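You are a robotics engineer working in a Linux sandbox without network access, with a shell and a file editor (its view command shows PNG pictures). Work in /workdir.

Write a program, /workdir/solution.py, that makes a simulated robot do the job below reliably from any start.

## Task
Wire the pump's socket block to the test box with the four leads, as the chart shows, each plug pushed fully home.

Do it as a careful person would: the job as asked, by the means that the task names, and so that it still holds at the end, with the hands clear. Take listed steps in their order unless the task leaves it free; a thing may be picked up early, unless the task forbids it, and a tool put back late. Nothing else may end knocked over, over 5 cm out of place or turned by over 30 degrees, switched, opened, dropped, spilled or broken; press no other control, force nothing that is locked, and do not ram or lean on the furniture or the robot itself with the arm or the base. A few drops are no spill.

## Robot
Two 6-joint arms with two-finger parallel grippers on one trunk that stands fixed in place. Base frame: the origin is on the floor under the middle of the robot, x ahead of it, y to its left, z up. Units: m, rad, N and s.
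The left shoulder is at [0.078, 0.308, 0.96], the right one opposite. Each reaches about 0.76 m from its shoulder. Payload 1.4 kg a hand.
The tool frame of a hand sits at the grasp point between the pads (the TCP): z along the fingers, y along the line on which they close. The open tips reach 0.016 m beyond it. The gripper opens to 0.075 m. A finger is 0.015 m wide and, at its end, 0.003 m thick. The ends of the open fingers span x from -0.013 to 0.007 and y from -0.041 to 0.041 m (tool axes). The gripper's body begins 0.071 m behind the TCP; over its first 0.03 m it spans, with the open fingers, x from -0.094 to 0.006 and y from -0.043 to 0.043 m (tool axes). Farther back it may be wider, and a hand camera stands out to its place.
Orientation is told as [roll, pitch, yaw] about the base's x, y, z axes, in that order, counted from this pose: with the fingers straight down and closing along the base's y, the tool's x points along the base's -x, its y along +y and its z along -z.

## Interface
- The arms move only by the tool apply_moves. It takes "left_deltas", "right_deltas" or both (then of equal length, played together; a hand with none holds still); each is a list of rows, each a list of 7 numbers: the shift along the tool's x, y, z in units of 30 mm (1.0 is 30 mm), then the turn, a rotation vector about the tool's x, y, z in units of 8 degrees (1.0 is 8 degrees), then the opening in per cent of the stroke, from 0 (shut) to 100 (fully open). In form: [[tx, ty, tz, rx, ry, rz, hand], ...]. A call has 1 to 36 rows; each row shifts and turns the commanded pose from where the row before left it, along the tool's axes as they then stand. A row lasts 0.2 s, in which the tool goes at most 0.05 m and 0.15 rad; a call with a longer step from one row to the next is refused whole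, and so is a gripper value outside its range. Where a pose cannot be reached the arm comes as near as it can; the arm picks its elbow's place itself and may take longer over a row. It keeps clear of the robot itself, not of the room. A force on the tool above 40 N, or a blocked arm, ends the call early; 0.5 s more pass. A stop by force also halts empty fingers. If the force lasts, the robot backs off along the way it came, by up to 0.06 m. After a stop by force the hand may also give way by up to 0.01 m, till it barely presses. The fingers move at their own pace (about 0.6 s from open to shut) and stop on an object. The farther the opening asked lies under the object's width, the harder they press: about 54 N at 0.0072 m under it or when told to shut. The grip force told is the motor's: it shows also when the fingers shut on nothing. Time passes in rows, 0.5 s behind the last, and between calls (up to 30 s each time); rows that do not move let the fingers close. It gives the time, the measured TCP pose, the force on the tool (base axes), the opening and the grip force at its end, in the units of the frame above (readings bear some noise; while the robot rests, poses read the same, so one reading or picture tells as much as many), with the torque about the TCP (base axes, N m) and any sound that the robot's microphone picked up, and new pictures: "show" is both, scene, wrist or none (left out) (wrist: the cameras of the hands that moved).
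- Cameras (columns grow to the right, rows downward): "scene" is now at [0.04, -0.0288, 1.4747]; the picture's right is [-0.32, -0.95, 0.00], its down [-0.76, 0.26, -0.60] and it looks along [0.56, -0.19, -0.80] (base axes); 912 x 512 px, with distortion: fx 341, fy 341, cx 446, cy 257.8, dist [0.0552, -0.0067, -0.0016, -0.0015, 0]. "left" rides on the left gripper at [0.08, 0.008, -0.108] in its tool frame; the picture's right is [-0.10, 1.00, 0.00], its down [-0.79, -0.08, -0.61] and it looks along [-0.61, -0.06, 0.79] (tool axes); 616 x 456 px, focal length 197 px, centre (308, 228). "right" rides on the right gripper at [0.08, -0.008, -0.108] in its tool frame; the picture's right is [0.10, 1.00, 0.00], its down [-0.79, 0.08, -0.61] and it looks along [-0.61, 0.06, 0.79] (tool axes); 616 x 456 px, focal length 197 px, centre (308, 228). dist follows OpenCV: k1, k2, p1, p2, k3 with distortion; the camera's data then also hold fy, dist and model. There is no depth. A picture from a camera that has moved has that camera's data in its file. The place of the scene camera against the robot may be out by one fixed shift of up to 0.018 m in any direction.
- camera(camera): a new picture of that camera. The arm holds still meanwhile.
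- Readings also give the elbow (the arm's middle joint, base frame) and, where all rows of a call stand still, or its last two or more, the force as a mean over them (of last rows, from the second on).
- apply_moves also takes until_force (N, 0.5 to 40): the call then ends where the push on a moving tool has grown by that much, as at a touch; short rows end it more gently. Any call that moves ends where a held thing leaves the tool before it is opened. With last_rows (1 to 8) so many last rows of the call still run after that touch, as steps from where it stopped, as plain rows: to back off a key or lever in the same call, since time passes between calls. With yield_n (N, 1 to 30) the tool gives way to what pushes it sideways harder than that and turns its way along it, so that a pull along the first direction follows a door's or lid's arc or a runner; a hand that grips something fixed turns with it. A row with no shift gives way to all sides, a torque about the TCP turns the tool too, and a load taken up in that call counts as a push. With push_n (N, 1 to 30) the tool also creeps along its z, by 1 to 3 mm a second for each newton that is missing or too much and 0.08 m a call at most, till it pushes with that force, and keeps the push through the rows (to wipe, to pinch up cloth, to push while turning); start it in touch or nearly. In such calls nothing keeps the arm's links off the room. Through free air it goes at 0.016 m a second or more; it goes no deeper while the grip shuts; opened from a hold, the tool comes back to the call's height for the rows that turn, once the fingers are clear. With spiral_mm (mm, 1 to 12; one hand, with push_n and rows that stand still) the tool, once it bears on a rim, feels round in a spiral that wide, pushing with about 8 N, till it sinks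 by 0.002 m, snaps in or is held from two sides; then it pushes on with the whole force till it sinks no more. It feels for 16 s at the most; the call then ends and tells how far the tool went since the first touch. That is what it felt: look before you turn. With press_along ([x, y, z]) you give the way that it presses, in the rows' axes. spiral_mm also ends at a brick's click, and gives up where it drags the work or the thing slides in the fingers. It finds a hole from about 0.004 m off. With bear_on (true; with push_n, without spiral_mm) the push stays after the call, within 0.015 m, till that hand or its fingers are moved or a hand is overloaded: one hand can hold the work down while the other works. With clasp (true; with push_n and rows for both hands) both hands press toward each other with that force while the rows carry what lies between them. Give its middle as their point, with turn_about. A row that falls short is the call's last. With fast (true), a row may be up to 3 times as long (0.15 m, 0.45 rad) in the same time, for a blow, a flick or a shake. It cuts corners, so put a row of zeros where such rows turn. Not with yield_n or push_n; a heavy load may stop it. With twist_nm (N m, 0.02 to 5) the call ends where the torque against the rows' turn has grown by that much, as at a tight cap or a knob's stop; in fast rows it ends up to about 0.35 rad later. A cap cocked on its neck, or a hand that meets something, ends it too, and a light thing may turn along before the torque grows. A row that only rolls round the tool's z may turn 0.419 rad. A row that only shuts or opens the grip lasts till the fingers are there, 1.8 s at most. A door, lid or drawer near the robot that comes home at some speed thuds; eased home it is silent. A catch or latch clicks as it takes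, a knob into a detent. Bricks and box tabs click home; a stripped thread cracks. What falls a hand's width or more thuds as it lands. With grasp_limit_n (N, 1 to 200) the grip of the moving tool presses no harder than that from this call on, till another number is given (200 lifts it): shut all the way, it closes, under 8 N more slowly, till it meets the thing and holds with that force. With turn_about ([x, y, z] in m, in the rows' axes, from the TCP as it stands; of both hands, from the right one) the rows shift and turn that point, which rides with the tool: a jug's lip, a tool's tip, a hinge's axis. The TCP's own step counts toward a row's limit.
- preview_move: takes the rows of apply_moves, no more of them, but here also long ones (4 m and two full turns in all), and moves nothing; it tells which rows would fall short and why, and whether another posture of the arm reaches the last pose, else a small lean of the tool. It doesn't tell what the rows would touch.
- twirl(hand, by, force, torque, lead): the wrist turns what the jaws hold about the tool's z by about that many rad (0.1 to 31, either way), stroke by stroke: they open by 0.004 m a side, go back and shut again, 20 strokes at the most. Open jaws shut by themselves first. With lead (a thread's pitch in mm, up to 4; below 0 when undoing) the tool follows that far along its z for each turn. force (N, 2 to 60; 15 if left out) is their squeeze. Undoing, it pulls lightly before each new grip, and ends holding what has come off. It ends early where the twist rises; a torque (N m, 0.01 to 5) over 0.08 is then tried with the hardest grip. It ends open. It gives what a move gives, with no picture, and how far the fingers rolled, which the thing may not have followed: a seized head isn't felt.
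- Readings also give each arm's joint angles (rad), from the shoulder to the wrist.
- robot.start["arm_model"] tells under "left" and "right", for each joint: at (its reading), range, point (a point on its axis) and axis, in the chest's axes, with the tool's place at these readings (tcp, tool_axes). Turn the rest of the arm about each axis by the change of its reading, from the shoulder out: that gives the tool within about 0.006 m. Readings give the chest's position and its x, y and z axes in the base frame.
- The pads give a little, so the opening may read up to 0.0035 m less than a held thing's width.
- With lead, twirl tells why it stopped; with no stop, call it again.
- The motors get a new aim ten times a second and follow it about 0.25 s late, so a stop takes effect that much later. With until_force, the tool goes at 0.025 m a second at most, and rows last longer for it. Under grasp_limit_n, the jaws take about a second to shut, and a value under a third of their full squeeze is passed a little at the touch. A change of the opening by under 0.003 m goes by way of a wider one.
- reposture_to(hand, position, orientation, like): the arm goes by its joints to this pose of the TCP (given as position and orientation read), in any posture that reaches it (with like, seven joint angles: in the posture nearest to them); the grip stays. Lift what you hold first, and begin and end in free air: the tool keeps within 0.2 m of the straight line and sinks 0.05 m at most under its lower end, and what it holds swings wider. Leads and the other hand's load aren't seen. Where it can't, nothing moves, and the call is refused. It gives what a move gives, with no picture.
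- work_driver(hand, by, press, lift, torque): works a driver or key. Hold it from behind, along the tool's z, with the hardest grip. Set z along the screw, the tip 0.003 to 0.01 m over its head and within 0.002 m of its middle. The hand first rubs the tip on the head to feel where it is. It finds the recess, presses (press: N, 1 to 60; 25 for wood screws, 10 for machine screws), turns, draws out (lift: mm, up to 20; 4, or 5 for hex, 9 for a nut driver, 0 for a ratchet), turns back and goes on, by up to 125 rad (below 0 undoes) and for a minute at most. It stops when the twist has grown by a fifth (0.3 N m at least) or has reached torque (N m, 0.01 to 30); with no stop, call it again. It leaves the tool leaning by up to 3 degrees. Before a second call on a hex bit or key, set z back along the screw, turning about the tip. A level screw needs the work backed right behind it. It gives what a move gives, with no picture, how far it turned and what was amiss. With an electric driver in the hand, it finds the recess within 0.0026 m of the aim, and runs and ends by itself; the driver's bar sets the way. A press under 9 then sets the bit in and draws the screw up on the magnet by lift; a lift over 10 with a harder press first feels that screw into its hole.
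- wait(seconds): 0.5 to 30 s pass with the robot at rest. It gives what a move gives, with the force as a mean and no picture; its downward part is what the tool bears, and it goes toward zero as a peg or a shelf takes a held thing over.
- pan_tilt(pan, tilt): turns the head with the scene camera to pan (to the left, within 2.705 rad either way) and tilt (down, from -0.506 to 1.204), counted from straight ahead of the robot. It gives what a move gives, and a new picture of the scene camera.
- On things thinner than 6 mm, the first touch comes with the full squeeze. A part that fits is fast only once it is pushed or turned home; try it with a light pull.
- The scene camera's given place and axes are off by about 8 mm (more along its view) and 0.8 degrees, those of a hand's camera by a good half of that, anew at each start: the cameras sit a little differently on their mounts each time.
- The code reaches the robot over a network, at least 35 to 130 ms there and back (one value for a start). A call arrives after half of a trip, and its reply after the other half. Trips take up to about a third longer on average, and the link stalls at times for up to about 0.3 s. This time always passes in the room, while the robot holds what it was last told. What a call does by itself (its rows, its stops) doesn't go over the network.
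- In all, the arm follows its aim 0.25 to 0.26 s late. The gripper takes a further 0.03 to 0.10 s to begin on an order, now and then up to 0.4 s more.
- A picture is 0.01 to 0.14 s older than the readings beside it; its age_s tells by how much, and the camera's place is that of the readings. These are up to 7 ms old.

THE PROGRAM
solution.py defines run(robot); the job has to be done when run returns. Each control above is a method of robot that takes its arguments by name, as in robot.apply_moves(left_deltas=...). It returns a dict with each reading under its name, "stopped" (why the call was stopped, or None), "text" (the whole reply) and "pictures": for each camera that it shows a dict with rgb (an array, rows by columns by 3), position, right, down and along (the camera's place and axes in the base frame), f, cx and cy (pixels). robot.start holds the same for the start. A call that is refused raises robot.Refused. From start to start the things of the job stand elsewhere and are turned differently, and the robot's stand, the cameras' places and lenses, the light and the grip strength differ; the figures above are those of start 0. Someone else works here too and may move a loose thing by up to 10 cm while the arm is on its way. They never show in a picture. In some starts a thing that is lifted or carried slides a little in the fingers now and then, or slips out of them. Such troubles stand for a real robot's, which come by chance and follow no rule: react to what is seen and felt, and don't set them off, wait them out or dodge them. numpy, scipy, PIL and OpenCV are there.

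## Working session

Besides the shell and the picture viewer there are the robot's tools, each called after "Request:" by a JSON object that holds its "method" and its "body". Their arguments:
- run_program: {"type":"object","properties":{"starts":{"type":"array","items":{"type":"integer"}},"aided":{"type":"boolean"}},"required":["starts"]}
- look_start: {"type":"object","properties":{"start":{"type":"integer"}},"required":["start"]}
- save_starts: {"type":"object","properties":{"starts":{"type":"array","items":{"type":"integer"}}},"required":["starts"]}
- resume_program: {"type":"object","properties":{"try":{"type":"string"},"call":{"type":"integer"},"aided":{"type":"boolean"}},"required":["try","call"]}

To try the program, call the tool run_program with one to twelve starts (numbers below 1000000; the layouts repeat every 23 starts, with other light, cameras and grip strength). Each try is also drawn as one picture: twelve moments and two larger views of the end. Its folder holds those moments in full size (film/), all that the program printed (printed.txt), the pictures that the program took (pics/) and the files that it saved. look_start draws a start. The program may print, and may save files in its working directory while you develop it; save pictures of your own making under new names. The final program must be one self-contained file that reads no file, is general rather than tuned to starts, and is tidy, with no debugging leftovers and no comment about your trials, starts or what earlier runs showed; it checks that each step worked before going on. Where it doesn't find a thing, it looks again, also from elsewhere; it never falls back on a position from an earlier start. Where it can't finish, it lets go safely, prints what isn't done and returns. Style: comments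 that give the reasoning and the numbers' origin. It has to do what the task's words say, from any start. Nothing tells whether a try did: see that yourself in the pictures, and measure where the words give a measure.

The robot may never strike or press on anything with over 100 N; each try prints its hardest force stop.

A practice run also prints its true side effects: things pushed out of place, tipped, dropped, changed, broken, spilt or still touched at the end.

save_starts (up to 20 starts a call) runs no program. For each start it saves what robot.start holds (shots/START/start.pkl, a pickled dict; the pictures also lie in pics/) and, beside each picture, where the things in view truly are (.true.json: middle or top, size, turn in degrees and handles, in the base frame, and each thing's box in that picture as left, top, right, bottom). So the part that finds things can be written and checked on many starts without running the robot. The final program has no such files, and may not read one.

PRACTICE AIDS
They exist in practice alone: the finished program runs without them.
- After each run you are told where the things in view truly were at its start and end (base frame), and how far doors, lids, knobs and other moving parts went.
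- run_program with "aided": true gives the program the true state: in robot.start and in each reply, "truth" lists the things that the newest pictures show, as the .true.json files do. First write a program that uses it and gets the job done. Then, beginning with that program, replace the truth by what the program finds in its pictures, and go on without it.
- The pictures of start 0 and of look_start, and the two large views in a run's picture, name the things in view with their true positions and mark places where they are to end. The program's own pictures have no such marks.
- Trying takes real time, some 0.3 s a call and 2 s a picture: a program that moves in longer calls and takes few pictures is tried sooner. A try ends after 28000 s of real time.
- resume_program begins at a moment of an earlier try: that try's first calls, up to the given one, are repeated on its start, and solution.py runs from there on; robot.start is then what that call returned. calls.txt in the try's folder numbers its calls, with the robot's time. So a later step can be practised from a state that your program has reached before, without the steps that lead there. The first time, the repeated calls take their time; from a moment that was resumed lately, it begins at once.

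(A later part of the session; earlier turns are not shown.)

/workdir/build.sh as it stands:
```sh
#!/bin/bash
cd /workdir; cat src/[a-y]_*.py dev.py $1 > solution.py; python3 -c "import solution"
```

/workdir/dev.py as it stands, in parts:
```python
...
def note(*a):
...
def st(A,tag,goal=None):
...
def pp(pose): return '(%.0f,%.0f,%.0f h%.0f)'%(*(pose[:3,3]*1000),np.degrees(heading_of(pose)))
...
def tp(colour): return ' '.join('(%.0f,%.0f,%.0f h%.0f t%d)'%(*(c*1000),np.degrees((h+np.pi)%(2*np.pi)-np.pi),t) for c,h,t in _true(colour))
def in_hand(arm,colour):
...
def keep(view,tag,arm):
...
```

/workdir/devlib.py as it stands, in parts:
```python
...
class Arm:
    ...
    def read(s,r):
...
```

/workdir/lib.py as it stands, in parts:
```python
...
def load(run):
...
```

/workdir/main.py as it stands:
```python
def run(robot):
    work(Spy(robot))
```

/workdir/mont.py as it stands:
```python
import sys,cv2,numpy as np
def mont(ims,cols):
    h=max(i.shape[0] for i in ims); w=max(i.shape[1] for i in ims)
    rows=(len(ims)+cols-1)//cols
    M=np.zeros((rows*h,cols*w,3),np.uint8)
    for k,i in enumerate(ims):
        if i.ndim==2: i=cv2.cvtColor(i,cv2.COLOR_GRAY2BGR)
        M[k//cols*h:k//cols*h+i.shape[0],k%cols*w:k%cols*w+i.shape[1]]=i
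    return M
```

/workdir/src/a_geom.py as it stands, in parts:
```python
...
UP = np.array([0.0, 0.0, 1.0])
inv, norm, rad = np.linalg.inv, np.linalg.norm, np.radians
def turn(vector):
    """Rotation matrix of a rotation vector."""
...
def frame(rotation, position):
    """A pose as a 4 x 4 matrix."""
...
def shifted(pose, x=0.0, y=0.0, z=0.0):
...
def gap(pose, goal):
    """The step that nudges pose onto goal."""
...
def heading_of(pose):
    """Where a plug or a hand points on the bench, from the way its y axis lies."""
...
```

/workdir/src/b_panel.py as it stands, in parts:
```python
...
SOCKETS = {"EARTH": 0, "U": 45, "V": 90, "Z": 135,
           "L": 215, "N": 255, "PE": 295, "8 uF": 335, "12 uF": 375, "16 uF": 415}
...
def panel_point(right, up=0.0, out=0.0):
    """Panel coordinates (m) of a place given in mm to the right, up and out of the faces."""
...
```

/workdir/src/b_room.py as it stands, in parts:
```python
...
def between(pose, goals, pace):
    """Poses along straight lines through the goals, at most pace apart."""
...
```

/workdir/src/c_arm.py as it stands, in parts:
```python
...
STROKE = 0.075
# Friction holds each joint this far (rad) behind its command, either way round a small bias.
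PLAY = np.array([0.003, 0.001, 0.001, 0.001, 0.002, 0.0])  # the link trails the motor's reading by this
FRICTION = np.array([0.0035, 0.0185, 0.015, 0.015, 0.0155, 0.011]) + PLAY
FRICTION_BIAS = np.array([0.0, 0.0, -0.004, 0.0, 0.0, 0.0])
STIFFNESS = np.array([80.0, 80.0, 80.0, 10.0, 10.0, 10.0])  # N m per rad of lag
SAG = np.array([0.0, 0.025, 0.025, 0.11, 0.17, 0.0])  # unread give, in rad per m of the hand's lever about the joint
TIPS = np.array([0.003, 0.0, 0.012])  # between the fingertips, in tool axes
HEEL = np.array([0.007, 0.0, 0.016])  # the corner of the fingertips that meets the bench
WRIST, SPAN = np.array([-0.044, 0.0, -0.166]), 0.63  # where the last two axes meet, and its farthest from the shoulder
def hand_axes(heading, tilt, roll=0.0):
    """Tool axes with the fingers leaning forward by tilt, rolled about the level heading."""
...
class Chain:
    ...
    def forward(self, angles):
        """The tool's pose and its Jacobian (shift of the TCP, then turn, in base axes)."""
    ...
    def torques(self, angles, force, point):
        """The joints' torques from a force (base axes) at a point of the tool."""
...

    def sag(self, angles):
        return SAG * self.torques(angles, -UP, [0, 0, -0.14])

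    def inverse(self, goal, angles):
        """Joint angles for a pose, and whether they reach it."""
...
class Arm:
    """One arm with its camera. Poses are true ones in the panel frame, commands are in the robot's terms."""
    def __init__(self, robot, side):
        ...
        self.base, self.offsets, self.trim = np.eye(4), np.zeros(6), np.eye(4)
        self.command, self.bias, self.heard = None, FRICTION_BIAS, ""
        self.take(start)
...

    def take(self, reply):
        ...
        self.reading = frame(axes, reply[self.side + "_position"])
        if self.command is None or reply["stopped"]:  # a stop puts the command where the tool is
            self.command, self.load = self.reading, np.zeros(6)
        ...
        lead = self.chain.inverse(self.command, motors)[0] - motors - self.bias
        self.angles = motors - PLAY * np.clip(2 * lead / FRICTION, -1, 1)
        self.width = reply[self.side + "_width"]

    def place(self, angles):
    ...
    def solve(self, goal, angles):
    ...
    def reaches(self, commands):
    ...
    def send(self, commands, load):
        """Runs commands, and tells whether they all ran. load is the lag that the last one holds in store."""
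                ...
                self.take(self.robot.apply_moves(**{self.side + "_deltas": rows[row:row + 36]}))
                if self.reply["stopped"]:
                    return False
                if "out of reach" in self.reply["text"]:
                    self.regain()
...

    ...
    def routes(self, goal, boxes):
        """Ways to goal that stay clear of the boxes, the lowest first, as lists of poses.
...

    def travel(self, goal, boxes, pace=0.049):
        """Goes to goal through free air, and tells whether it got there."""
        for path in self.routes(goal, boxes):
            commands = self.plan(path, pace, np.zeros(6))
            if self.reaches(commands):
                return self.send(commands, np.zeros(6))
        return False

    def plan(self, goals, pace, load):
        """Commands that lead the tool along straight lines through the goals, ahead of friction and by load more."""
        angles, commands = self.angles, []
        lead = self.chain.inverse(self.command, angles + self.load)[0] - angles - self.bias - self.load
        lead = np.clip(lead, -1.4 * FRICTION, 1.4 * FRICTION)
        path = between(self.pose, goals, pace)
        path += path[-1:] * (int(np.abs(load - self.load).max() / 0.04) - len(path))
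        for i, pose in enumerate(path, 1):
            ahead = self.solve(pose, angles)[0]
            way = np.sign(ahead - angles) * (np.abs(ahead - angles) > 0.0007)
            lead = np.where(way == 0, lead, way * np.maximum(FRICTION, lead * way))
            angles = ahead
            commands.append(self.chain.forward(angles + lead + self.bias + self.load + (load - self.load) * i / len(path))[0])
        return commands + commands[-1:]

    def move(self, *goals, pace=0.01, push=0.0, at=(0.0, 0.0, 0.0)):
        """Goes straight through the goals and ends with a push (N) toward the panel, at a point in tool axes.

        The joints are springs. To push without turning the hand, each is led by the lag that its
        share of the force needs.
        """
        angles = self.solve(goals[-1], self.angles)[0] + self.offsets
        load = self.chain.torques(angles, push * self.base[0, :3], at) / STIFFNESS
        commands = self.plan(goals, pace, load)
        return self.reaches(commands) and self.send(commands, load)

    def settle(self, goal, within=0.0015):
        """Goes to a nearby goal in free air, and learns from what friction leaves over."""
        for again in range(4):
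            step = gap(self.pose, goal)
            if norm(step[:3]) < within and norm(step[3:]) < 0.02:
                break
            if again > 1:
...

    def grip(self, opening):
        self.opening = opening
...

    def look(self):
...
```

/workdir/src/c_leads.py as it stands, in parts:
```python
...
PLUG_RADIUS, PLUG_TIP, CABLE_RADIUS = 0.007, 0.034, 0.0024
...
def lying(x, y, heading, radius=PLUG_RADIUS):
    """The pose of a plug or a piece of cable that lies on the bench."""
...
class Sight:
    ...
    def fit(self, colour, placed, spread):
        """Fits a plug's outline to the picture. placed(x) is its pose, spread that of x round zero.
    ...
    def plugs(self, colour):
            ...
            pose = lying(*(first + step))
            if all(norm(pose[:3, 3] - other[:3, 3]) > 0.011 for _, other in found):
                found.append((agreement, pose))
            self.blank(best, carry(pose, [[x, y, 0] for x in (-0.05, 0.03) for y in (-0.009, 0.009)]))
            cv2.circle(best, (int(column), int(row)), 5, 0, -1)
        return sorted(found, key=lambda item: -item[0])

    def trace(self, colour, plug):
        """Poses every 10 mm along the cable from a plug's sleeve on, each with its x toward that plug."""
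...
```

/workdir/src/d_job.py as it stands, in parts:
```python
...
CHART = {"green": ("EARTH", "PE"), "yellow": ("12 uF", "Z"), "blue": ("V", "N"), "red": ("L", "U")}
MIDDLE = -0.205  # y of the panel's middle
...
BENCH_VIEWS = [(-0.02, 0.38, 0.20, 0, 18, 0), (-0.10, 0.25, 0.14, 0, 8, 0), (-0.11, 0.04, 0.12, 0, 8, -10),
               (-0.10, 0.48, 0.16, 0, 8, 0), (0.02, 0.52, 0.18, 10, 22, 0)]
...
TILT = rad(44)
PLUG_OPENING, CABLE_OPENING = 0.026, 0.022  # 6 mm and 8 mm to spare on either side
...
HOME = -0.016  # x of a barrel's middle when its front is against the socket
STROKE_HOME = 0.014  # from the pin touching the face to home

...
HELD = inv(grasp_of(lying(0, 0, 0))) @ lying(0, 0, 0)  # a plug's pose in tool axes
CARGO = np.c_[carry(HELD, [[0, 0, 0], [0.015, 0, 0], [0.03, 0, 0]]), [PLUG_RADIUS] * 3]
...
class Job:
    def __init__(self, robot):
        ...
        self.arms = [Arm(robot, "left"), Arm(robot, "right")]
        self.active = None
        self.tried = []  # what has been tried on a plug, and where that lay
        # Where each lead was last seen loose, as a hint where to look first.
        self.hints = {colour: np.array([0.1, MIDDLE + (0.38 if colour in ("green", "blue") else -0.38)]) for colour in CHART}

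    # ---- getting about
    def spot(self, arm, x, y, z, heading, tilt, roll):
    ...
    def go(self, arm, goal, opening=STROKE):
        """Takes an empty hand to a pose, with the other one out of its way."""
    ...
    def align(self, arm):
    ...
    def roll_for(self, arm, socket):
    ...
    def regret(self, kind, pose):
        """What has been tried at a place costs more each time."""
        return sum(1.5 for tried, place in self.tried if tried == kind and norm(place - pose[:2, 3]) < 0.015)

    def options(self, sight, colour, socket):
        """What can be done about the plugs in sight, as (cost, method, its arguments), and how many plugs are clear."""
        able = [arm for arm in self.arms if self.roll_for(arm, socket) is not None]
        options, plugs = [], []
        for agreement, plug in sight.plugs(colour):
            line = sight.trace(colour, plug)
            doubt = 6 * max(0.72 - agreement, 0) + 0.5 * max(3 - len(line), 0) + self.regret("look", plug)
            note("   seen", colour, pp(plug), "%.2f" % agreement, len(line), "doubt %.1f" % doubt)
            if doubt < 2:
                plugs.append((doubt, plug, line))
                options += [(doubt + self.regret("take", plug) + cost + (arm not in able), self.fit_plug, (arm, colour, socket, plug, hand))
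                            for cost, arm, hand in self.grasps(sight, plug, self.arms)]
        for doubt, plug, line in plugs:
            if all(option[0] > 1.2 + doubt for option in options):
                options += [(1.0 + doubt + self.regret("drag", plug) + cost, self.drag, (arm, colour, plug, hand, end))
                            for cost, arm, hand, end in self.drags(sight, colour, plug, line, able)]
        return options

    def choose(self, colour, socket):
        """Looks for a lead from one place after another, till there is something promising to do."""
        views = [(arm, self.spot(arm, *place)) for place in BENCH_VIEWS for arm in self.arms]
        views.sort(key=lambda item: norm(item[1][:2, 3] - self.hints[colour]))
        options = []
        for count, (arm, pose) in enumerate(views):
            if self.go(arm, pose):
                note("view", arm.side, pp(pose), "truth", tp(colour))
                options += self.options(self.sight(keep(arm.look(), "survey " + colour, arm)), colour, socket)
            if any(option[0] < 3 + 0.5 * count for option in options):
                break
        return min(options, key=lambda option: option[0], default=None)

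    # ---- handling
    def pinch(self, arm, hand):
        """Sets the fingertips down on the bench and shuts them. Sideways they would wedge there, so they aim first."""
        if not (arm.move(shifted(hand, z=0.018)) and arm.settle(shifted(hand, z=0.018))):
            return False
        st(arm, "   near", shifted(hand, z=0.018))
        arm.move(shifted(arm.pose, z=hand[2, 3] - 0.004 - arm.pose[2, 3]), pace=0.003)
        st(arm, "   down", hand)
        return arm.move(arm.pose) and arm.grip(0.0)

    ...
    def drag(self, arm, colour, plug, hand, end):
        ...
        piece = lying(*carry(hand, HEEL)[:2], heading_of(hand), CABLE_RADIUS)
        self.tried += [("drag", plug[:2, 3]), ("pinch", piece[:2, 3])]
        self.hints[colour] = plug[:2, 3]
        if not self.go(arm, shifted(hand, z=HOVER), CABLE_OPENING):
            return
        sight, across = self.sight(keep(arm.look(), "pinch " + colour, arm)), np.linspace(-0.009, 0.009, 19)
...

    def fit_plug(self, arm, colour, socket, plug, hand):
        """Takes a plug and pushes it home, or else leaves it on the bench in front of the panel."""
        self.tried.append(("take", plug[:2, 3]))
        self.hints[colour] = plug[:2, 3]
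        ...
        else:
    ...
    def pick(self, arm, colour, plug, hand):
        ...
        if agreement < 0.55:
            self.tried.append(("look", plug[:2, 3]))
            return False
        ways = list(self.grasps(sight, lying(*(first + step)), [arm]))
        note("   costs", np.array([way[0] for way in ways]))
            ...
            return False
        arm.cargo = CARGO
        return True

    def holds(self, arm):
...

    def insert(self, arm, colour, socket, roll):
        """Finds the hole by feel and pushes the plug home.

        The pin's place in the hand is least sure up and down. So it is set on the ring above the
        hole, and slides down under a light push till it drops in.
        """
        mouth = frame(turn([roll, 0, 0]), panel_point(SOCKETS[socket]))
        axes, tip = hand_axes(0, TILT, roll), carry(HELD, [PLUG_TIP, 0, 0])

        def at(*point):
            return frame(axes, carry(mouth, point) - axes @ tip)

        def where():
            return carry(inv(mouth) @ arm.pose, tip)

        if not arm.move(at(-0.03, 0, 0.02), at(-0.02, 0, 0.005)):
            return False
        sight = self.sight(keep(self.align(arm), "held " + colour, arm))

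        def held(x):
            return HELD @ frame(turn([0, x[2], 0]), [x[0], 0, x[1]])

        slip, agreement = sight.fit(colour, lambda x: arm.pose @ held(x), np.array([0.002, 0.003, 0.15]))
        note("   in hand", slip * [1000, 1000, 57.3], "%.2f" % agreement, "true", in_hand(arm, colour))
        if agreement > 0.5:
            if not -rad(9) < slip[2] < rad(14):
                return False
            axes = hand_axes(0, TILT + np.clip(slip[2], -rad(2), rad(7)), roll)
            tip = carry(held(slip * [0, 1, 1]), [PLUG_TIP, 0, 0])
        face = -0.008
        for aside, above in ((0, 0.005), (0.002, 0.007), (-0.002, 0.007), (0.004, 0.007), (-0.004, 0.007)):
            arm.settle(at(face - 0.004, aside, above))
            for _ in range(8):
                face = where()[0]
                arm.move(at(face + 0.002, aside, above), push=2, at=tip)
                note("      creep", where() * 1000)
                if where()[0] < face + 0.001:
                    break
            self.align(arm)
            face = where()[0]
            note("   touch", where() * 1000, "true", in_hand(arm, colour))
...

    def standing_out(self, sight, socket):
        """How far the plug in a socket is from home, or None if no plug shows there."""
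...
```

View /workdir/v/a.png

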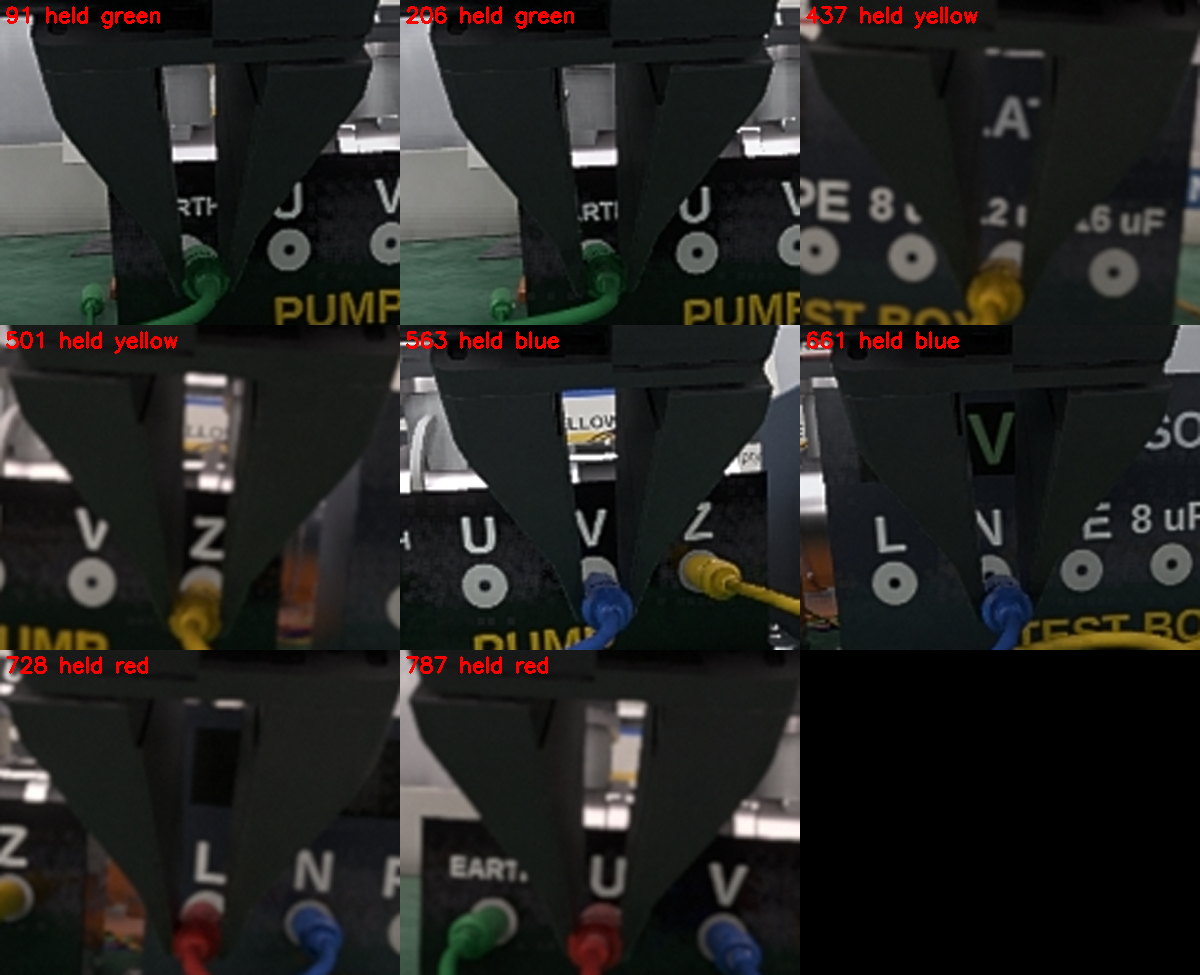

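View /workdir/v/b.png

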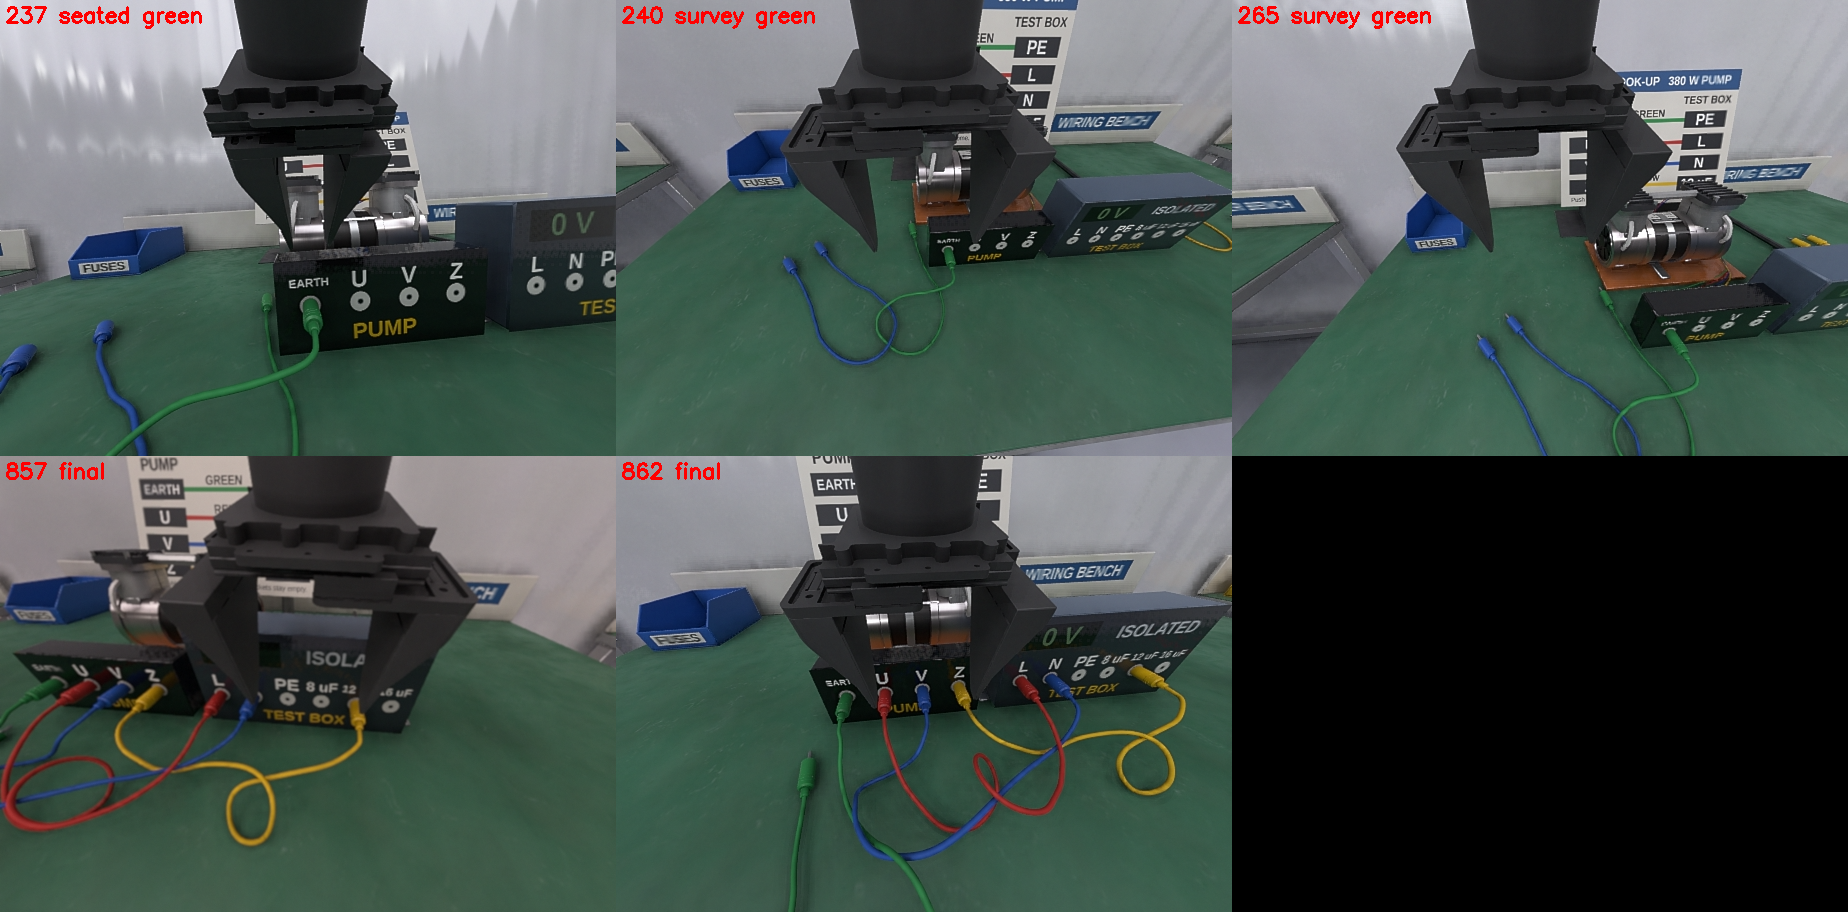

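```bash
cd /workdir && cat > t26.py <<'E'
from lib import *
np.set_printoptions(precision=0,suppress=True,linewidth=200,formatter={'float':lambda x:'%4.0f'%x})
class R: pass
run=sys.argv[1]; side=sys.argv[2]; rng=[tuple(map(int,a.split('-'))) for a in sys.argv[3:]]
L=load(run); r=R(); r.start=L[0][2]
A=Arm(r,side); m0=None
for i,(n,kw,rep) in enumerate(L):
    if n!='apply_moves' or side+'_deltas' not in kw: continue
    q0=A.chain.inverse(A.command,A.angles)[0]; m0=A.chain.inverse(A.reading,A.angles)[0]
    for row in kw[side+'_deltas']: A.command=A.command@frame(turn(np.array(row[3:6])*rad(8)),np.array(row[:3])*.03)
    A.take(rep)
    if any(a<=i<=b for a,b in rng):
        m=A.chain.inverse(A.reading,A.angles)[0]; q=A.chain.inverse(A.command,A.angles)[0]
        print(i,len(kw[side+'_deltas']),'dcmd',(q-q0)*1000,'moved',(m-m0)*1000,'lead',(q-m)*1000)
E
python3 t26.py 019 left 68-79 187-196 540-551 637-648; python3 t26.py 019 right 413-424 476-487 704-715; grep creep runs/019*/notes.txt | awk '$1>430 && $1<700' | cut -c1-40 | paste - - - -
```

```text
69 6 dcmd [  -0  110   25 -138  -53  -42] moved [   2  111   28 -137  -23  -23] lead [   4   20    4  -14  -15   -9]
71 2 dcmd [ -16  -41  -32   32    0   22] moved [  -7   -4  -13    9   -6    5] lead [  -5  -18  -15    9   -9    8]
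73 2 dcmd [  -1   39   32  -32   35  -22] moved [  -1    2   11   -3   16   -2] lead [  -6   19    6  -20    9  -12]
75 2 dcmd [  -1    1  -34   -5  -38   -1] moved [  -0    1   -3   -5  -12   -2] lead [  -6   19  -25  -19  -17  -11]
77 2 dcmd [  -1   -0   -4    1   36   23] moved [  -3   -1   -4   -6    5    3] lead [  -5   19  -25  -13   14    9]
79 9 dcmd [   0   65   36  -71    0    0] moved [  -3   47    5  -51   -1    2] lead [  -1   37    7  -33   15    7]
188 6 dcmd [ -21  206   37 -201  -15  -19] moved [  -9  174   42 -206  -13  -16] lead [  -7    5    7  -10  -14   -9]
190 2 dcmd [  -2  -39  -34   34   -2   22] moved [  -0  -10  -15    5   -2    7] lead [  -9  -24  -11   19  -14    6]
192 2 dcmd [  -1   39   32    2    0  -22] moved [   2   10    8    3    3    2] lead [ -12    5   12   17  -16  -18]
194 2 dcmd [  -2  -40    2  -34   -2   -8] moved [  -3   -6    1   -0   -2  -14] lead [ -11  -30   14  -17  -16  -12]
196 9 dcmd [   2  138    4 -103    0    0] moved [  -0   76   15  -93   -1   -2] lead [  -9   32    3  -27  -15  -10]
541 5 dcmd [   2  120   20 -145  -42  -33] moved [   4  124   11 -132   -8   -8] lead [  14   -9   20   -2  -21   -9]
543 2 dcmd [   0  -39    6   32    0   22] moved [  -1   -3   -0    3   -8   -0] lead [  15  -45   26   26  -12   13]
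545 2 dcmd [  -0   -8    0    6   35    4] moved [   0   -5    7    3    4    4] lead [  15  -48   20   30   18   13]
547 2 dcmd [   4   -8   -0    4    8    0] moved [   1   -6    4    7   12    0] lead [  18  -49   16   27   15   13]
549 2 dcmd [   4   -4  -40    1  -41   -0] moved [   4   -5  -15    1  -12    3] lead [  18  -48  -10   26  -14   10]
551 9 dcmd [  -3  118   27 -110    0    0] moved [   0   53    7  -73    0    1] lead [  14   17   11  -11  -14   10]
638 6 dcmd [  -4  129   21 -149  -35  -22] moved [  -5  131   20 -158   -6   -5] lead [   6   -7   16    5  -21   -9]
640 2 dcmd [  -0  -39  -32   32   -4   -3] moved [   0   -3  -12    7   -5   -6] lead [   6  -43   -4   30  -19   -5]
642 2 dcmd [   0   -5   32    6   39   25] moved [  -1   -0    4    8    8   12] lead [   7  -48   24   29   11    7]
644 2 dcmd [  -0   -3    6    2  -36  -26] moved [  -1   -3   17    0   -9  -14] lead [   7  -48   13   30  -16   -5]
646 2 dcmd [   0   -0  -41    2   36   25] moved [  -3   -2  -22    1    4    5] lead [  10  -46   -6   31   16   15]
648 10 dcmd [   0  125   28 -124    0    0] moved [   1   61    9  -80    6    2] lead [   9   18   13  -14   10   13]
414 6 dcmd [ -15   69   71 -111   42    8] moved [ -11   63   57 -124   11    9] lead [ -10    8   38  -29   22    9]
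416 2 dcmd [  -0  -39   -0    0    7  -22] moved [   1   -4    9   -9   12   -0] lead [ -12  -27   29  -20   16  -13]
418 2 dcmd [  -0   -8    0   38  -42   -2] moved [  -1    1   -5   11  -21   -2] lead [ -11  -37   34    7   -4  -13]
420 2 dcmd [  -3   -5    8  -36   41   -0] moved [  -0   -0   11   -4   21   -1] lead [ -14  -41   31  -26   17  -13]
422 2 dcmd [  -2   -5    3   -6  -37    0] moved [  -3   -0   -1   -2  -15   -2] lead [ -13  -46   34  -29   -5  -11]
424 7 dcmd [   2   92   -5  -36   -0   -0] moved [  -0   30    1  -37   -2   -0] lead [ -11   16   29  -28   -3  -11]
477 7 dcmd [  -1   70   76 -109   -2  -21] moved [   0   69   56 -111   -3   -3] lead [   4   34    8   -7   -8  -13]
479 2 dcmd [  -0    0  -32   32   38   -2] moved [  -0    9  -25   15   20   -3] lead [   4   25    1   10   10  -13]
481 3 dcmd [   0   -0   32   -0  -35    1] moved [   0   -3    7   -2  -12   -0] lead [   4   28   26   12  -14  -12]
483 3 dcmd [   0    7    5    2   -7    1] moved [  -0    0   22   -2   -9    1] lead [   4   34    9   15  -12  -12]
485 2 dcmd [   0    7  -44    3   39   -0] moved [   0    5  -13    4   20   -1] lead [   4   36  -23   14    8  -12]
487 10 dcmd [  -0   42   41  -86    0    0] moved [   0   41    6  -56    0    0] lead [   4   37   13  -15    8  -12]
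705 5 dcmd [   3   96   19 -113   -8  -31] moved [   2  101   13 -114   -8   -5] lead [  -1   23   10   -5   -7  -21]
707 2 dcmd [  12  -46  -32   32   35   -4] moved [   5   -2   -3   -1   10  -10] lead [   6  -21  -19   28   18  -16]
709 2 dcmd [   2   -5   -3    6  -35    0] moved [   3   -1    1   -3   -6    0] lead [   5  -26  -24   37  -11  -16]
711 2 dcmd [ -15   -4   -5    5   -0   -2] moved [  -7   -1   -7   11   -8   -1] lead [  -3  -29  -21   31   -2  -17]
713 2 dcmd [   0   -2   39  -39   39   -1] moved [   0   -3    8   -4   18   -1] lead [  -3  -28   10   -4   19  -17]
715 8 dcmd [  -0   99    5  -54   -0    0] moved [  -1   31    9  -36    5   -0] lead [  -3   40    6  -22   14  -16]
447       creep [-3.2 -0.8 15. ]	449       creep [ 4.7  2.1 11. ]	451       creep [5.  2.2 4.1]	509       creep [-3.5 -2.3  8.3]
511       creep [ 0.6 -1.4  5.8]	513       creep [ 0.5 -1.   3.8]	573       creep [-1.   7.  10.7]	575       creep [8.2 5.4 7.8]
577       creep [7.9 1.8 3. ]	593       creep [7.7 4.6 6.9]	595       creep [7.8 3.3 3.9]	611       creep [ 7.4 -3.4  7.7]
613       creep [ 7.7 -2.7  6. ]	671       creep [-5.6 -6.8 14.9]	673       creep [ 7.5 -0.2 16. ]	675       creep [ 9.4 -3.   9.3]
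677       creep [10.2 -3.1  8.2]			
```

```bash
cd /workdir && cat > t27.py <<'E'
from lib import *
class R: pass
rec=[]
for run in ('016_start2','016_start4','017','019','015_start2','015_start4','015_start8','015_start14'):
  try: L=load(run)
  except Exception as e: continue
  r=R(); r.start=L[0][2]; arms={s:Arm(r,s) for s in ('left','right')}; dead=set()
  for i,(n,kw,rep) in enumerate(L):
    if n=='reposture_to': dead.add(kw['hand'])
    if n!='apply_moves': continue
    side='left' if 'left_deltas' in kw else 'right'; A=arms[side]
    if 'out of reach' in rep['text'] or 'until_force' in kw: dead.add(side)
    q=[A.chain.inverse(A.command,A.angles)[0]]
    for row in kw[side+'_deltas']:
        A.command=A.command@frame(turn(np.array(row[3:6])*rad(8)),np.array(row[:3])*.03); q.append(A.chain.inverse(A.command,q[-1])[0])
    A.take(rep)
    if rep['stopped']:
        for B in arms.values(): B.take(rep)
        A.stops=getattr(A,'stops',0)+1; continue
    if side in dead: continue
    m=A.chain.inverse(A.reading,A.angles)[0]; q=np.array(q); d=np.diff(q,axis=0)
    if A.reading[2,3]<.765 or (A.reading[2,3]<.81 and rep[side+'_width']<.015) or np.abs(q[-1]-m).max()>.07: continue
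    tau=A.chain.torques(m,-UP,[-.044,0,-.166]); tool=A.chain.torques(m,-UP,[0,0,-.1])
    for j in range(6):
        dd=d[:,j][np.abs(d[:,j])>1e-4]
        if not len(dd): continue
        w=np.sign(dd[-1]); k=len(dd)
        while k and np.sign(dd[k-1])==w: k-=1
        if abs(dd[k:].sum())>.075: rec.append((run,side,j,w,tau[j] if j<3 else tool[j],(q[-1]-m)[j]*1000,getattr(A,'stops',0),i,len(dd)-k))
import collections
for j in range(6):
    S=[x for x in rec if x[2]==j and x[6]==0]; w=np.array([x[3] for x in S]); t=np.array([x[4] for x in S]); l=np.array([x[5] for x in S])
    X=np.c_[np.ones(len(S)),t,w,w*np.abs(t)]; c=np.linalg.lstsq(X,l,rcond=None)[0]; c0=np.linalg.lstsq(X[:,[0,2]],l,rcond=None)[0]
    print(j,len(S),'tau',t.min().round(2),t.max().round(2),c,'rms',(l-X@c).std().round(1),'const',c0,(l-X[:,[0,2]]@c0).std().round(1))
    res=collections.defaultdict(list)
    for x in rec:
        if x[2]==j: res[x[0][:3]+x[0][-2:],x[1][0],x[6]].append((x[3],x[5]-np.array([1,x[4],x[3],x[3]*abs(x[4])])@c))
    print('     ',' '.join('%s%s%d:%.0f/%.0f'%(*k,np.mean([b for a,b in v if a<0] or [np.nan]),np.mean([b for a,b in v if a>0] or [np.nan])) for k,v in res.items() if len(v)>3))
E
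python3 t27.py
```

```text
0 124 tau 0.0 0.0 [0.08 0.   3.36 0.  ] rms 3.6 const [0.08 3.36] 3.6
      016t2l0:1/1 016t4l0:2/1 016t4r0:-2/0 01717l0:0/-1 01717r0:-4/1 01919l0:-2/0 01919r0:0/0 01919l2:4/0 01919r1:5/1 01919r2:10/5
1 130 tau 0.19 0.54 [-5.34  5.76  2.85 49.36] rms 4.1 const [-2.42 19.91] 5.3
      016t2l0:1/2 016t4l0:2/2 016t4r0:3/1 01717l0:-1/1 01717r0:0/1 01919l0:-3/-1 01919r0:-2/0 01919l2:10/4 01919r1:5/9 01919r2:8/9
2 117 tau 0.19 0.3 [ -9.01  22.37  20.17 -17.35] rms 5.5 const [-3.16 15.53] 5.5
      016t2l0:1/-1 016t4l0:-1/-1 016t4r0:-3/1 01717l0:2/-1 01717r0:-2/2 01919r0:2/1 01919l0:-2/-0 01919l2:0/-5 01919r1:-18/-9 01919r2:-20/-8
3 145 tau -0.04 0.09 [  1.77 -46.83  12.31  82.68] rms 6.4 const [ 0.25 15.55] 7.0
      016t2l0:0/-2 016t4l0:2/-2 016t4r0:0/3 01717r0:-2/1 01717l0:-0/5 01919l0:-1/3 01919r0:-5/-5 01919l2:2/1 01919r1:16/18 01919r2:4/13
4 106 tau -0.03 0.05 [  0.03 -29.97  14.41  37.52] rms 4.0 const [-0.15 15.16] 4.0
      016t2l0:-2/2 016t4l0:1/3 016t4r0:-3/-3 01717r0:2/-4 01717l0:-0/1 01919r0:3/-2 01919l0:-1/1 01919l2:-2/-3 01919r1:9/-4 01919r2:-6/-1
5 129 tau -0.02 0.02 [-0.41 11.08 11.83  9.82] rms 3.4 const [-0.43 11.89] 3.4
      016t2l0:-0/1 016t4l0:1/-1 016t4r0:-3/-0 01717l0:1/-0 01717r0:0/2 01919l0:1/-2 01919r0:2/1 01919l2:-1/-2 01919r1:-1/2 01919r2:-7/-4
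```

```bash
cd /workdir
python3 - <<'E'
s=open('src/c_arm.py').read()
def rep(a,b):
    global s
    assert a in s,a
    s=s.replace(a,b)
rep('''# Friction holds each joint this far (rad) behind its command, either way round a small bias.
PLAY = np.array([0.003, 0.001, 0.001, 0.001, 0.002, 0.0])  # the link trails the motor's reading by this
FRICTION = np.array([0.0035, 0.0185, 0.015, 0.015, 0.0155, 0.011]) + PLAY
FRICTION_BIAS = np.array([0.0, 0.0, -0.004, 0.0, 0.0, 0.0])
''','''PLAY = np.array([0.003, 0.001, 0.001, 0.001, 0.002, 0.0])  # a link trails its motor's reading by this (rad)
# Friction holds a joint this far (rad) behind its command; the shoulder by more for each m that the wrist is out.
FRICTION, SHOULDER_FRICTION = np.array([0.0035, 0.003, 0.0155, 0.0155, 0.015, 0.012]) + PLAY, 0.049
''')
rep("HEEL = np.array([0.007, 0.0, 0.016])","HEEL = np.array([0.009, 0.0, 0.018])")
rep('''    def sag(self, angles):''','''    def friction(self, angles):
        return FRICTION + SHOULDER_FRICTION * self.torques(angles, -UP, WRIST) * [0, 1, 0, 0, 0, 0]

    def sag(self, angles):''')
rep('self.command, self.bias, self.heard = None, FRICTION_BIAS, ""','self.command, self.bias, self.heard, self.other = None, np.zeros(6), "", None')
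rep("np.clip(2 * lead / FRICTION, -1, 1)","np.clip(2 * lead / self.chain.friction(motors), -1, 1)")
rep('''                if self.reply["stopped"]:
                    return False''','''                if self.reply["stopped"]:
                    self.other.take(self.reply)
                    return False''')
rep("# a stop puts the command where the tool is","# a stop puts both arms' commands about where their tools are")
a=s.index("    def travel("); b=s.index("    def grip(")
s=s[:a]+'''    def travel(self, goal, boxes, pace=0.049):
        """Goes to goal through free air, and tells whether it got there. A lasting miss is learned as a bias."""
        for path in self.routes(goal, boxes):
            commands = self.plan(path, pace, np.zeros(6))
            if self.reaches(commands):
                arrived = self.send(commands, np.zeros(6))
                if arrived:
                    self.bias = np.clip(self.bias + 0.4 * (self.solve(goal, self.angles)[0] - self.angles), -0.03, 0.03)
                return arrived
        return False

    def plan(self, goals, pace, load):
        """Commands that lead the tool along straight lines through the goals, ahead of friction and by load more.

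        A joint that goes on keeps the lead that it has now. One that turns back starts with too
        little, so that small corrections close in from one side.
        """
        angles, commands, friction = self.angles, [], self.chain.friction(self.angles)
        lead = self.chain.inverse(self.command, angles + self.load)[0] - angles - self.bias - self.load
        lead, mark = np.clip(lead, -friction - 0.012, friction + 0.012), angles
        path = between(self.pose, goals, pace)
        path += path[-1:] * (int(np.abs(load - self.load).max() / 0.04) - len(path))
        for i, pose in enumerate(path, 1):
            angles = self.solve(pose, angles)[0]
            way, friction = np.sign(angles - mark) * (np.abs(angles - mark) > 0.001), self.chain.friction(angles)
            extra = (np.maximum(lead * way, 0.75 * friction) - friction) * np.exp(-np.abs(angles - mark) / 0.1)
            lead, mark = np.where(way == 0, [lead, mark], [way * (friction + extra), angles])
            commands.append(self.chain.forward(angles + lead + self.bias + self.load + (load - self.load) * i / len(path))[0])
        return commands + commands[-1:]

    def move(self, *goals, pace=0.01, push=(0.0, 0.0, 0.0), at=(0.0, 0.0, 0.0)):
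        """Goes straight through the goals and ends with a push (N) at a point in tool axes.

        The joints are springs. To push without turning the hand, each is led by the lag that its
        share of the force needs.
        """
        angles = self.solve(goals[-1], self.angles)[0] + self.offsets
        load = self.chain.torques(angles, self.base[:3, :3].T @ push, at) / STIFFNESS
        commands = self.plan(goals, pace, load)
        small = max(norm(gap(self.command, command)[:3]) for command in commands) < 0.025
        return (small or self.reaches(commands)) and self.send(commands, load)

    def settle(self, goal, within):
        """Goes to a nearby goal in free air, and makes up what friction leaves over, to within (m, by axis)."""
        for _ in range(4):
            if not self.move(goal):
                return False
            step = gap(self.pose, goal)
            if (np.abs(step[:3] @ turn([0, 0, heading_of(goal)])) < within).all() and norm(step[3:]) < 0.03:
                break
        return True

'''+s[b:]
open('src/c_arm.py','w').write(s)

s=open('src/c_leads.py').read()
rep('''            if all(norm(pose[:3, 3] - other[:3, 3]) > 0.011 for _, other in found):
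                found.append((agreement, pose))
''','''            found.append((agreement, pose))
''')
rep('''        return sorted(found, key=lambda item: -item[0])
''','''        found.sort(key=lambda item: -item[0])
        return [(agreement, pose) for i, (agreement, pose) in enumerate(found)
                if not any((np.abs(carry(inv(other), pose[:3, 3])[:2]) < [0.034, 0.009]).all() for _, other in found[:i])]
''')
open('src/c_leads.py','w').write(s)

s=open('src/d_job.py').read()
rep('''        self.active = None
''','''        self.arms[0].other, self.arms[1].other = self.arms[::-1]
        self.active = None
''')
rep('''        # Where each lead was last seen loose, as a hint where to look first.
        self.hints = {colour: np.array([0.1, MIDDLE + (0.38 if colour in ("green", "blue") else -0.38)]) for colour in CHART}
''','''        self.hints = {}  # where a lead's plug was left, to look there first
''')
rep('''        return sum(1.5 for tried, place in self.tried if tried == kind and norm(place - pose[:2, 3]) < 0.015)
''','''        return sum(1.5 for tried, place in self.tried
                   if tried == kind and norm(place[:2, 3] - pose[:2, 3]) < 0.015 and abs(place[:3, 0] @ pose[:3, 0]) > 0.85)
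''')
a=s.index("    def options("); b=s.index("    # ---- handling")
s=s[:a]+'''    def options(self, sight, colour, socket):
        """What can be done about the plugs in sight, as (cost, method, its arguments)."""
        able = [arm for arm in self.arms if self.roll_for(arm, socket) is not None]
        plugs = []
        for agreement, plug in sight.plugs(colour):
            line = sight.trace(colour, plug)
            # Real plugs agree by 0.65 or more; a raised cable, which looks thick, by up to 0.55.
            doubt = 25 * max(0.67 - agreement, 0) + 0.5 * max(3 - len(line), 0) + self.regret("look", plug)
            note("   seen", colour, pp(plug), "%.2f" % agreement, len(line), "doubt %.1f" % doubt)
            if doubt < 4.5:
                takes = [(doubt + self.regret("take", plug) + cost + (arm not in able), self.fit_plug, (arm, colour, socket, plug, hand))
                         for cost, arm, hand in self.grasps(sight, plug, self.arms)]
                plugs.append((doubt, plug, line, min(takes, key=lambda option: option[0], default=(np.inf,))))
        options = [take for *_, take in plugs if take[0] < np.inf]
        easy = any(take[0] < 1.3 for take in options)
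        first = not any(socket in self.faces.filled for socket in CHART[colour])
        for doubt, plug, line, take in plugs:
            # An awkward plug is dragged out before its mate goes in, as the seated end would be in the way later.
            ahead = easy and first and doubt < 1 and take[0] > 2.5
            if ahead or (not easy and doubt < 2.5):
                options += [(cost + self.regret("drag", plug) + (-2.0 if ahead else 1.0 + doubt), self.drag, (arm, colour, plug, hand, end))
                            for cost, arm, hand, end in self.drags(sight, colour, plug, line, able)]
        return options

    def choose(self, colour, socket):
        """Looks for a lead from one place after another, till there is something promising to do."""
        hint = self.hints.pop(colour, [0.1, MIDDLE + (0.38 if colour in ("green", "blue") else -0.38)])
        views = [(arm, self.spot(arm, *place)) for place in BENCH_VIEWS for arm in self.arms]
        views.sort(key=lambda item: norm(item[1][:2, 3] - hint))
        options = []
        for count, (arm, pose) in enumerate(views):
            if self.go(arm, pose):
                view = keep(arm.look(), "survey " + colour, arm)
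                note("view", arm.side, pp(pose), "truth", tp(colour))
                options += self.options(self.sight(view), colour, socket)
            if any(option[0] < 2.5 + 0.5 * count for option in options):
                break
        return min(options, key=lambda option: option[0], default=None)

'''+s[b:]
rep('''        if not (arm.move(shifted(hand, z=0.018)) and arm.settle(shifted(hand, z=0.018))):
            return False
        st(arm, "   near", shifted(hand, z=0.018))
        arm.move(shifted(arm.pose, z=hand[2, 3] - 0.004 - arm.pose[2, 3]), pace=0.003)
''','''        if not arm.settle(shifted(hand, z=0.016), [0.003, 0.002, 0.004]):
            return False
        st(arm, "   near", shifted(hand, z=0.016))
        arm.move(shifted(arm.pose, z=hand[2, 3] - 0.004 - arm.pose[2, 3]), pace=0.004)
''')
rep("return arm.move(arm.pose) and arm.grip(0.0)","return arm.grip(0.0)")
rep('''self.tried += [("drag", plug[:2, 3]), ("pinch", piece[:2, 3])]''','''self.tried += [("drag", plug), ("pinch", piece)]''')
rep('''self.tried.append(("take", plug[:2, 3]))''','''self.tried.append(("take", plug))''')
rep('''self.tried.append(("look", plug[:2, 3]))''','''self.tried.append(("look", plug))''')
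rep('''            self.hints[colour] = plug[:2, 3]
            self.let_go(arm, PLUG_OPENING)
''','''            del self.hints[colour]
            self.let_go(arm, PLUG_OPENING)
''')
rep('''        ways = list(self.grasps(sight, lying(*(first + step)), [arm]))''','''        plug = lying(*(first + step))
        ways = list(self.grasps(sight, plug, [arm]))''')
rep('''        arm.cargo = CARGO
        return True''','''        arm.cargo = CARGO
        arm.ahead = np.clip(carry(inv(arm.pose @ HELD), plug[:3, 3])[0], -0.008, 0.008)
        return True''')
a=s.index("    def insert("); b=s.index("    def standing_out(")
s=s[:a]+'''    def insert(self, arm, colour, socket, roll):
        """Finds the hole by feel and pushes the plug home.

        The pin's place in the hand is least sure up and down. So it is set on the ring above the
        hole, and slides down under a light push till it drops in.
        """
        mouth = frame(turn([roll, 0, 0]), panel_point(SOCKETS[socket]) + [FACE, 0, 0])
        axes, tip = hand_axes(0, TILT, roll), carry(HELD, [PLUG_TIP + arm.ahead, 0, 0])

        def at(*point):
            return frame(axes, carry(mouth, point) - axes @ tip)

        def where():
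            return carry(inv(mouth) @ arm.pose, tip)

        def held(x):
            return HELD @ frame(turn([0, x[2], 0]), [arm.ahead + x[0], 0, x[1]])

        if not arm.move(at(-0.035, 0, 0.01), at(-0.022, 0, 0.005)):
            return False
        sight = self.sight(keep(self.align(arm), "held " + colour, arm))
        slip, agreement = sight.fit(colour, lambda x: arm.pose @ held(x), np.array([0.001, 0.002, 0.1]))
        note("   in hand", slip * [1000, 1000, 57.3], "%.2f" % agreement, "ahead %.1f" % (arm.ahead * 1000), "true", in_hand(arm, colour))
        trust = np.clip((agreement - 0.5) / 0.35, 0, 1)
        if not -rad(10) < trust * slip[2] < rad(14):
            return False
        doubt = (1 - trust) * abs(slip[1] - PLUG_TIP * slip[2])
        axes = hand_axes(0, TILT + np.clip(trust * slip[2] - rad(3), 0, rad(7)), roll)
        tip = carry(held(trust * slip * [0, 1, 1]), [PLUG_TIP, 0, 0])
        face = 0.0
        for aside, span in ((0, 0.0045), (0, 0.008), (0.0025, 0.007), (-0.0025, 0.007)):
            span += min(doubt, 0.003)
            arm.settle(at(face - 0.006, aside, span), [0.004, 0.0012, 0.0025])
            note("      before", where() * 1000)
            arm.move(at(face + 0.002, aside, span), pace=0.003)
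            for _ in range(8):
                face = where()[0]
                arm.move(at(face + 0.001, aside, span), push=[2, 0, 0], at=tip)
                note("      creep", where() * 1000)
                if where()[0] < face + 0.001:
                    break
            self.align(arm)
            face = where()[0]
            note("   touch", where() * 1000, "true", in_hand(arm, colour))
            for _ in range(8):
                height = where()[2]
                arm.move(at(face, aside, height - 0.004), pace=0.001, push=mouth[:3, :3] @ [2, 0, -1.2], at=tip)
                note("      slide", where() * 1000)
                if where()[0] > face + 0.002 or where()[2] < -span or (height < span - 0.002 and where()[2] > height - 0.0005):
                    break
            arm.move(at(*where()), push=[8, 0, 0], at=tip)
            self.align(arm)
            note("   8 N", where() * 1000, "true", in_hand(arm, colour))
            if self.holds(arm) and where()[0] > face + 0.002:
                self.press(arm, axes, tip)
                note("   pressed", (where() - [face, 0, 0]) * 1000, arm.heard)
                if "snap" in arm.heard or where()[0] > face + 0.006:
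                    return True
            if not self.holds(arm):
                break
        return False

    def press(self, arm, axes, tip):
        """Pushes till the plug snaps home, which takes 14 to 18 N, and eases off."""
        arm.heard = ""
        for force in (17, 20, 22):
            arm.move(frame(axes, arm.pose[:3, 3] + [0.001, 0, 0]), push=[force, 0, 0], at=tip)
            st(arm, "   f %d" % force)
            if "snap" in arm.heard:
                break
        arm.move(frame(axes, arm.pose[:3, 3]))
        self.align(arm)

'''+s[b:]
rep("STROKE_HOME = 0.014  # from the pin touching the face to home","FACE = 0.004  # x of the pin's tip when it touches a ring")
open('src/d_job.py','w').write(s)
E
./build.sh main.py
```

```text
(no output)
```

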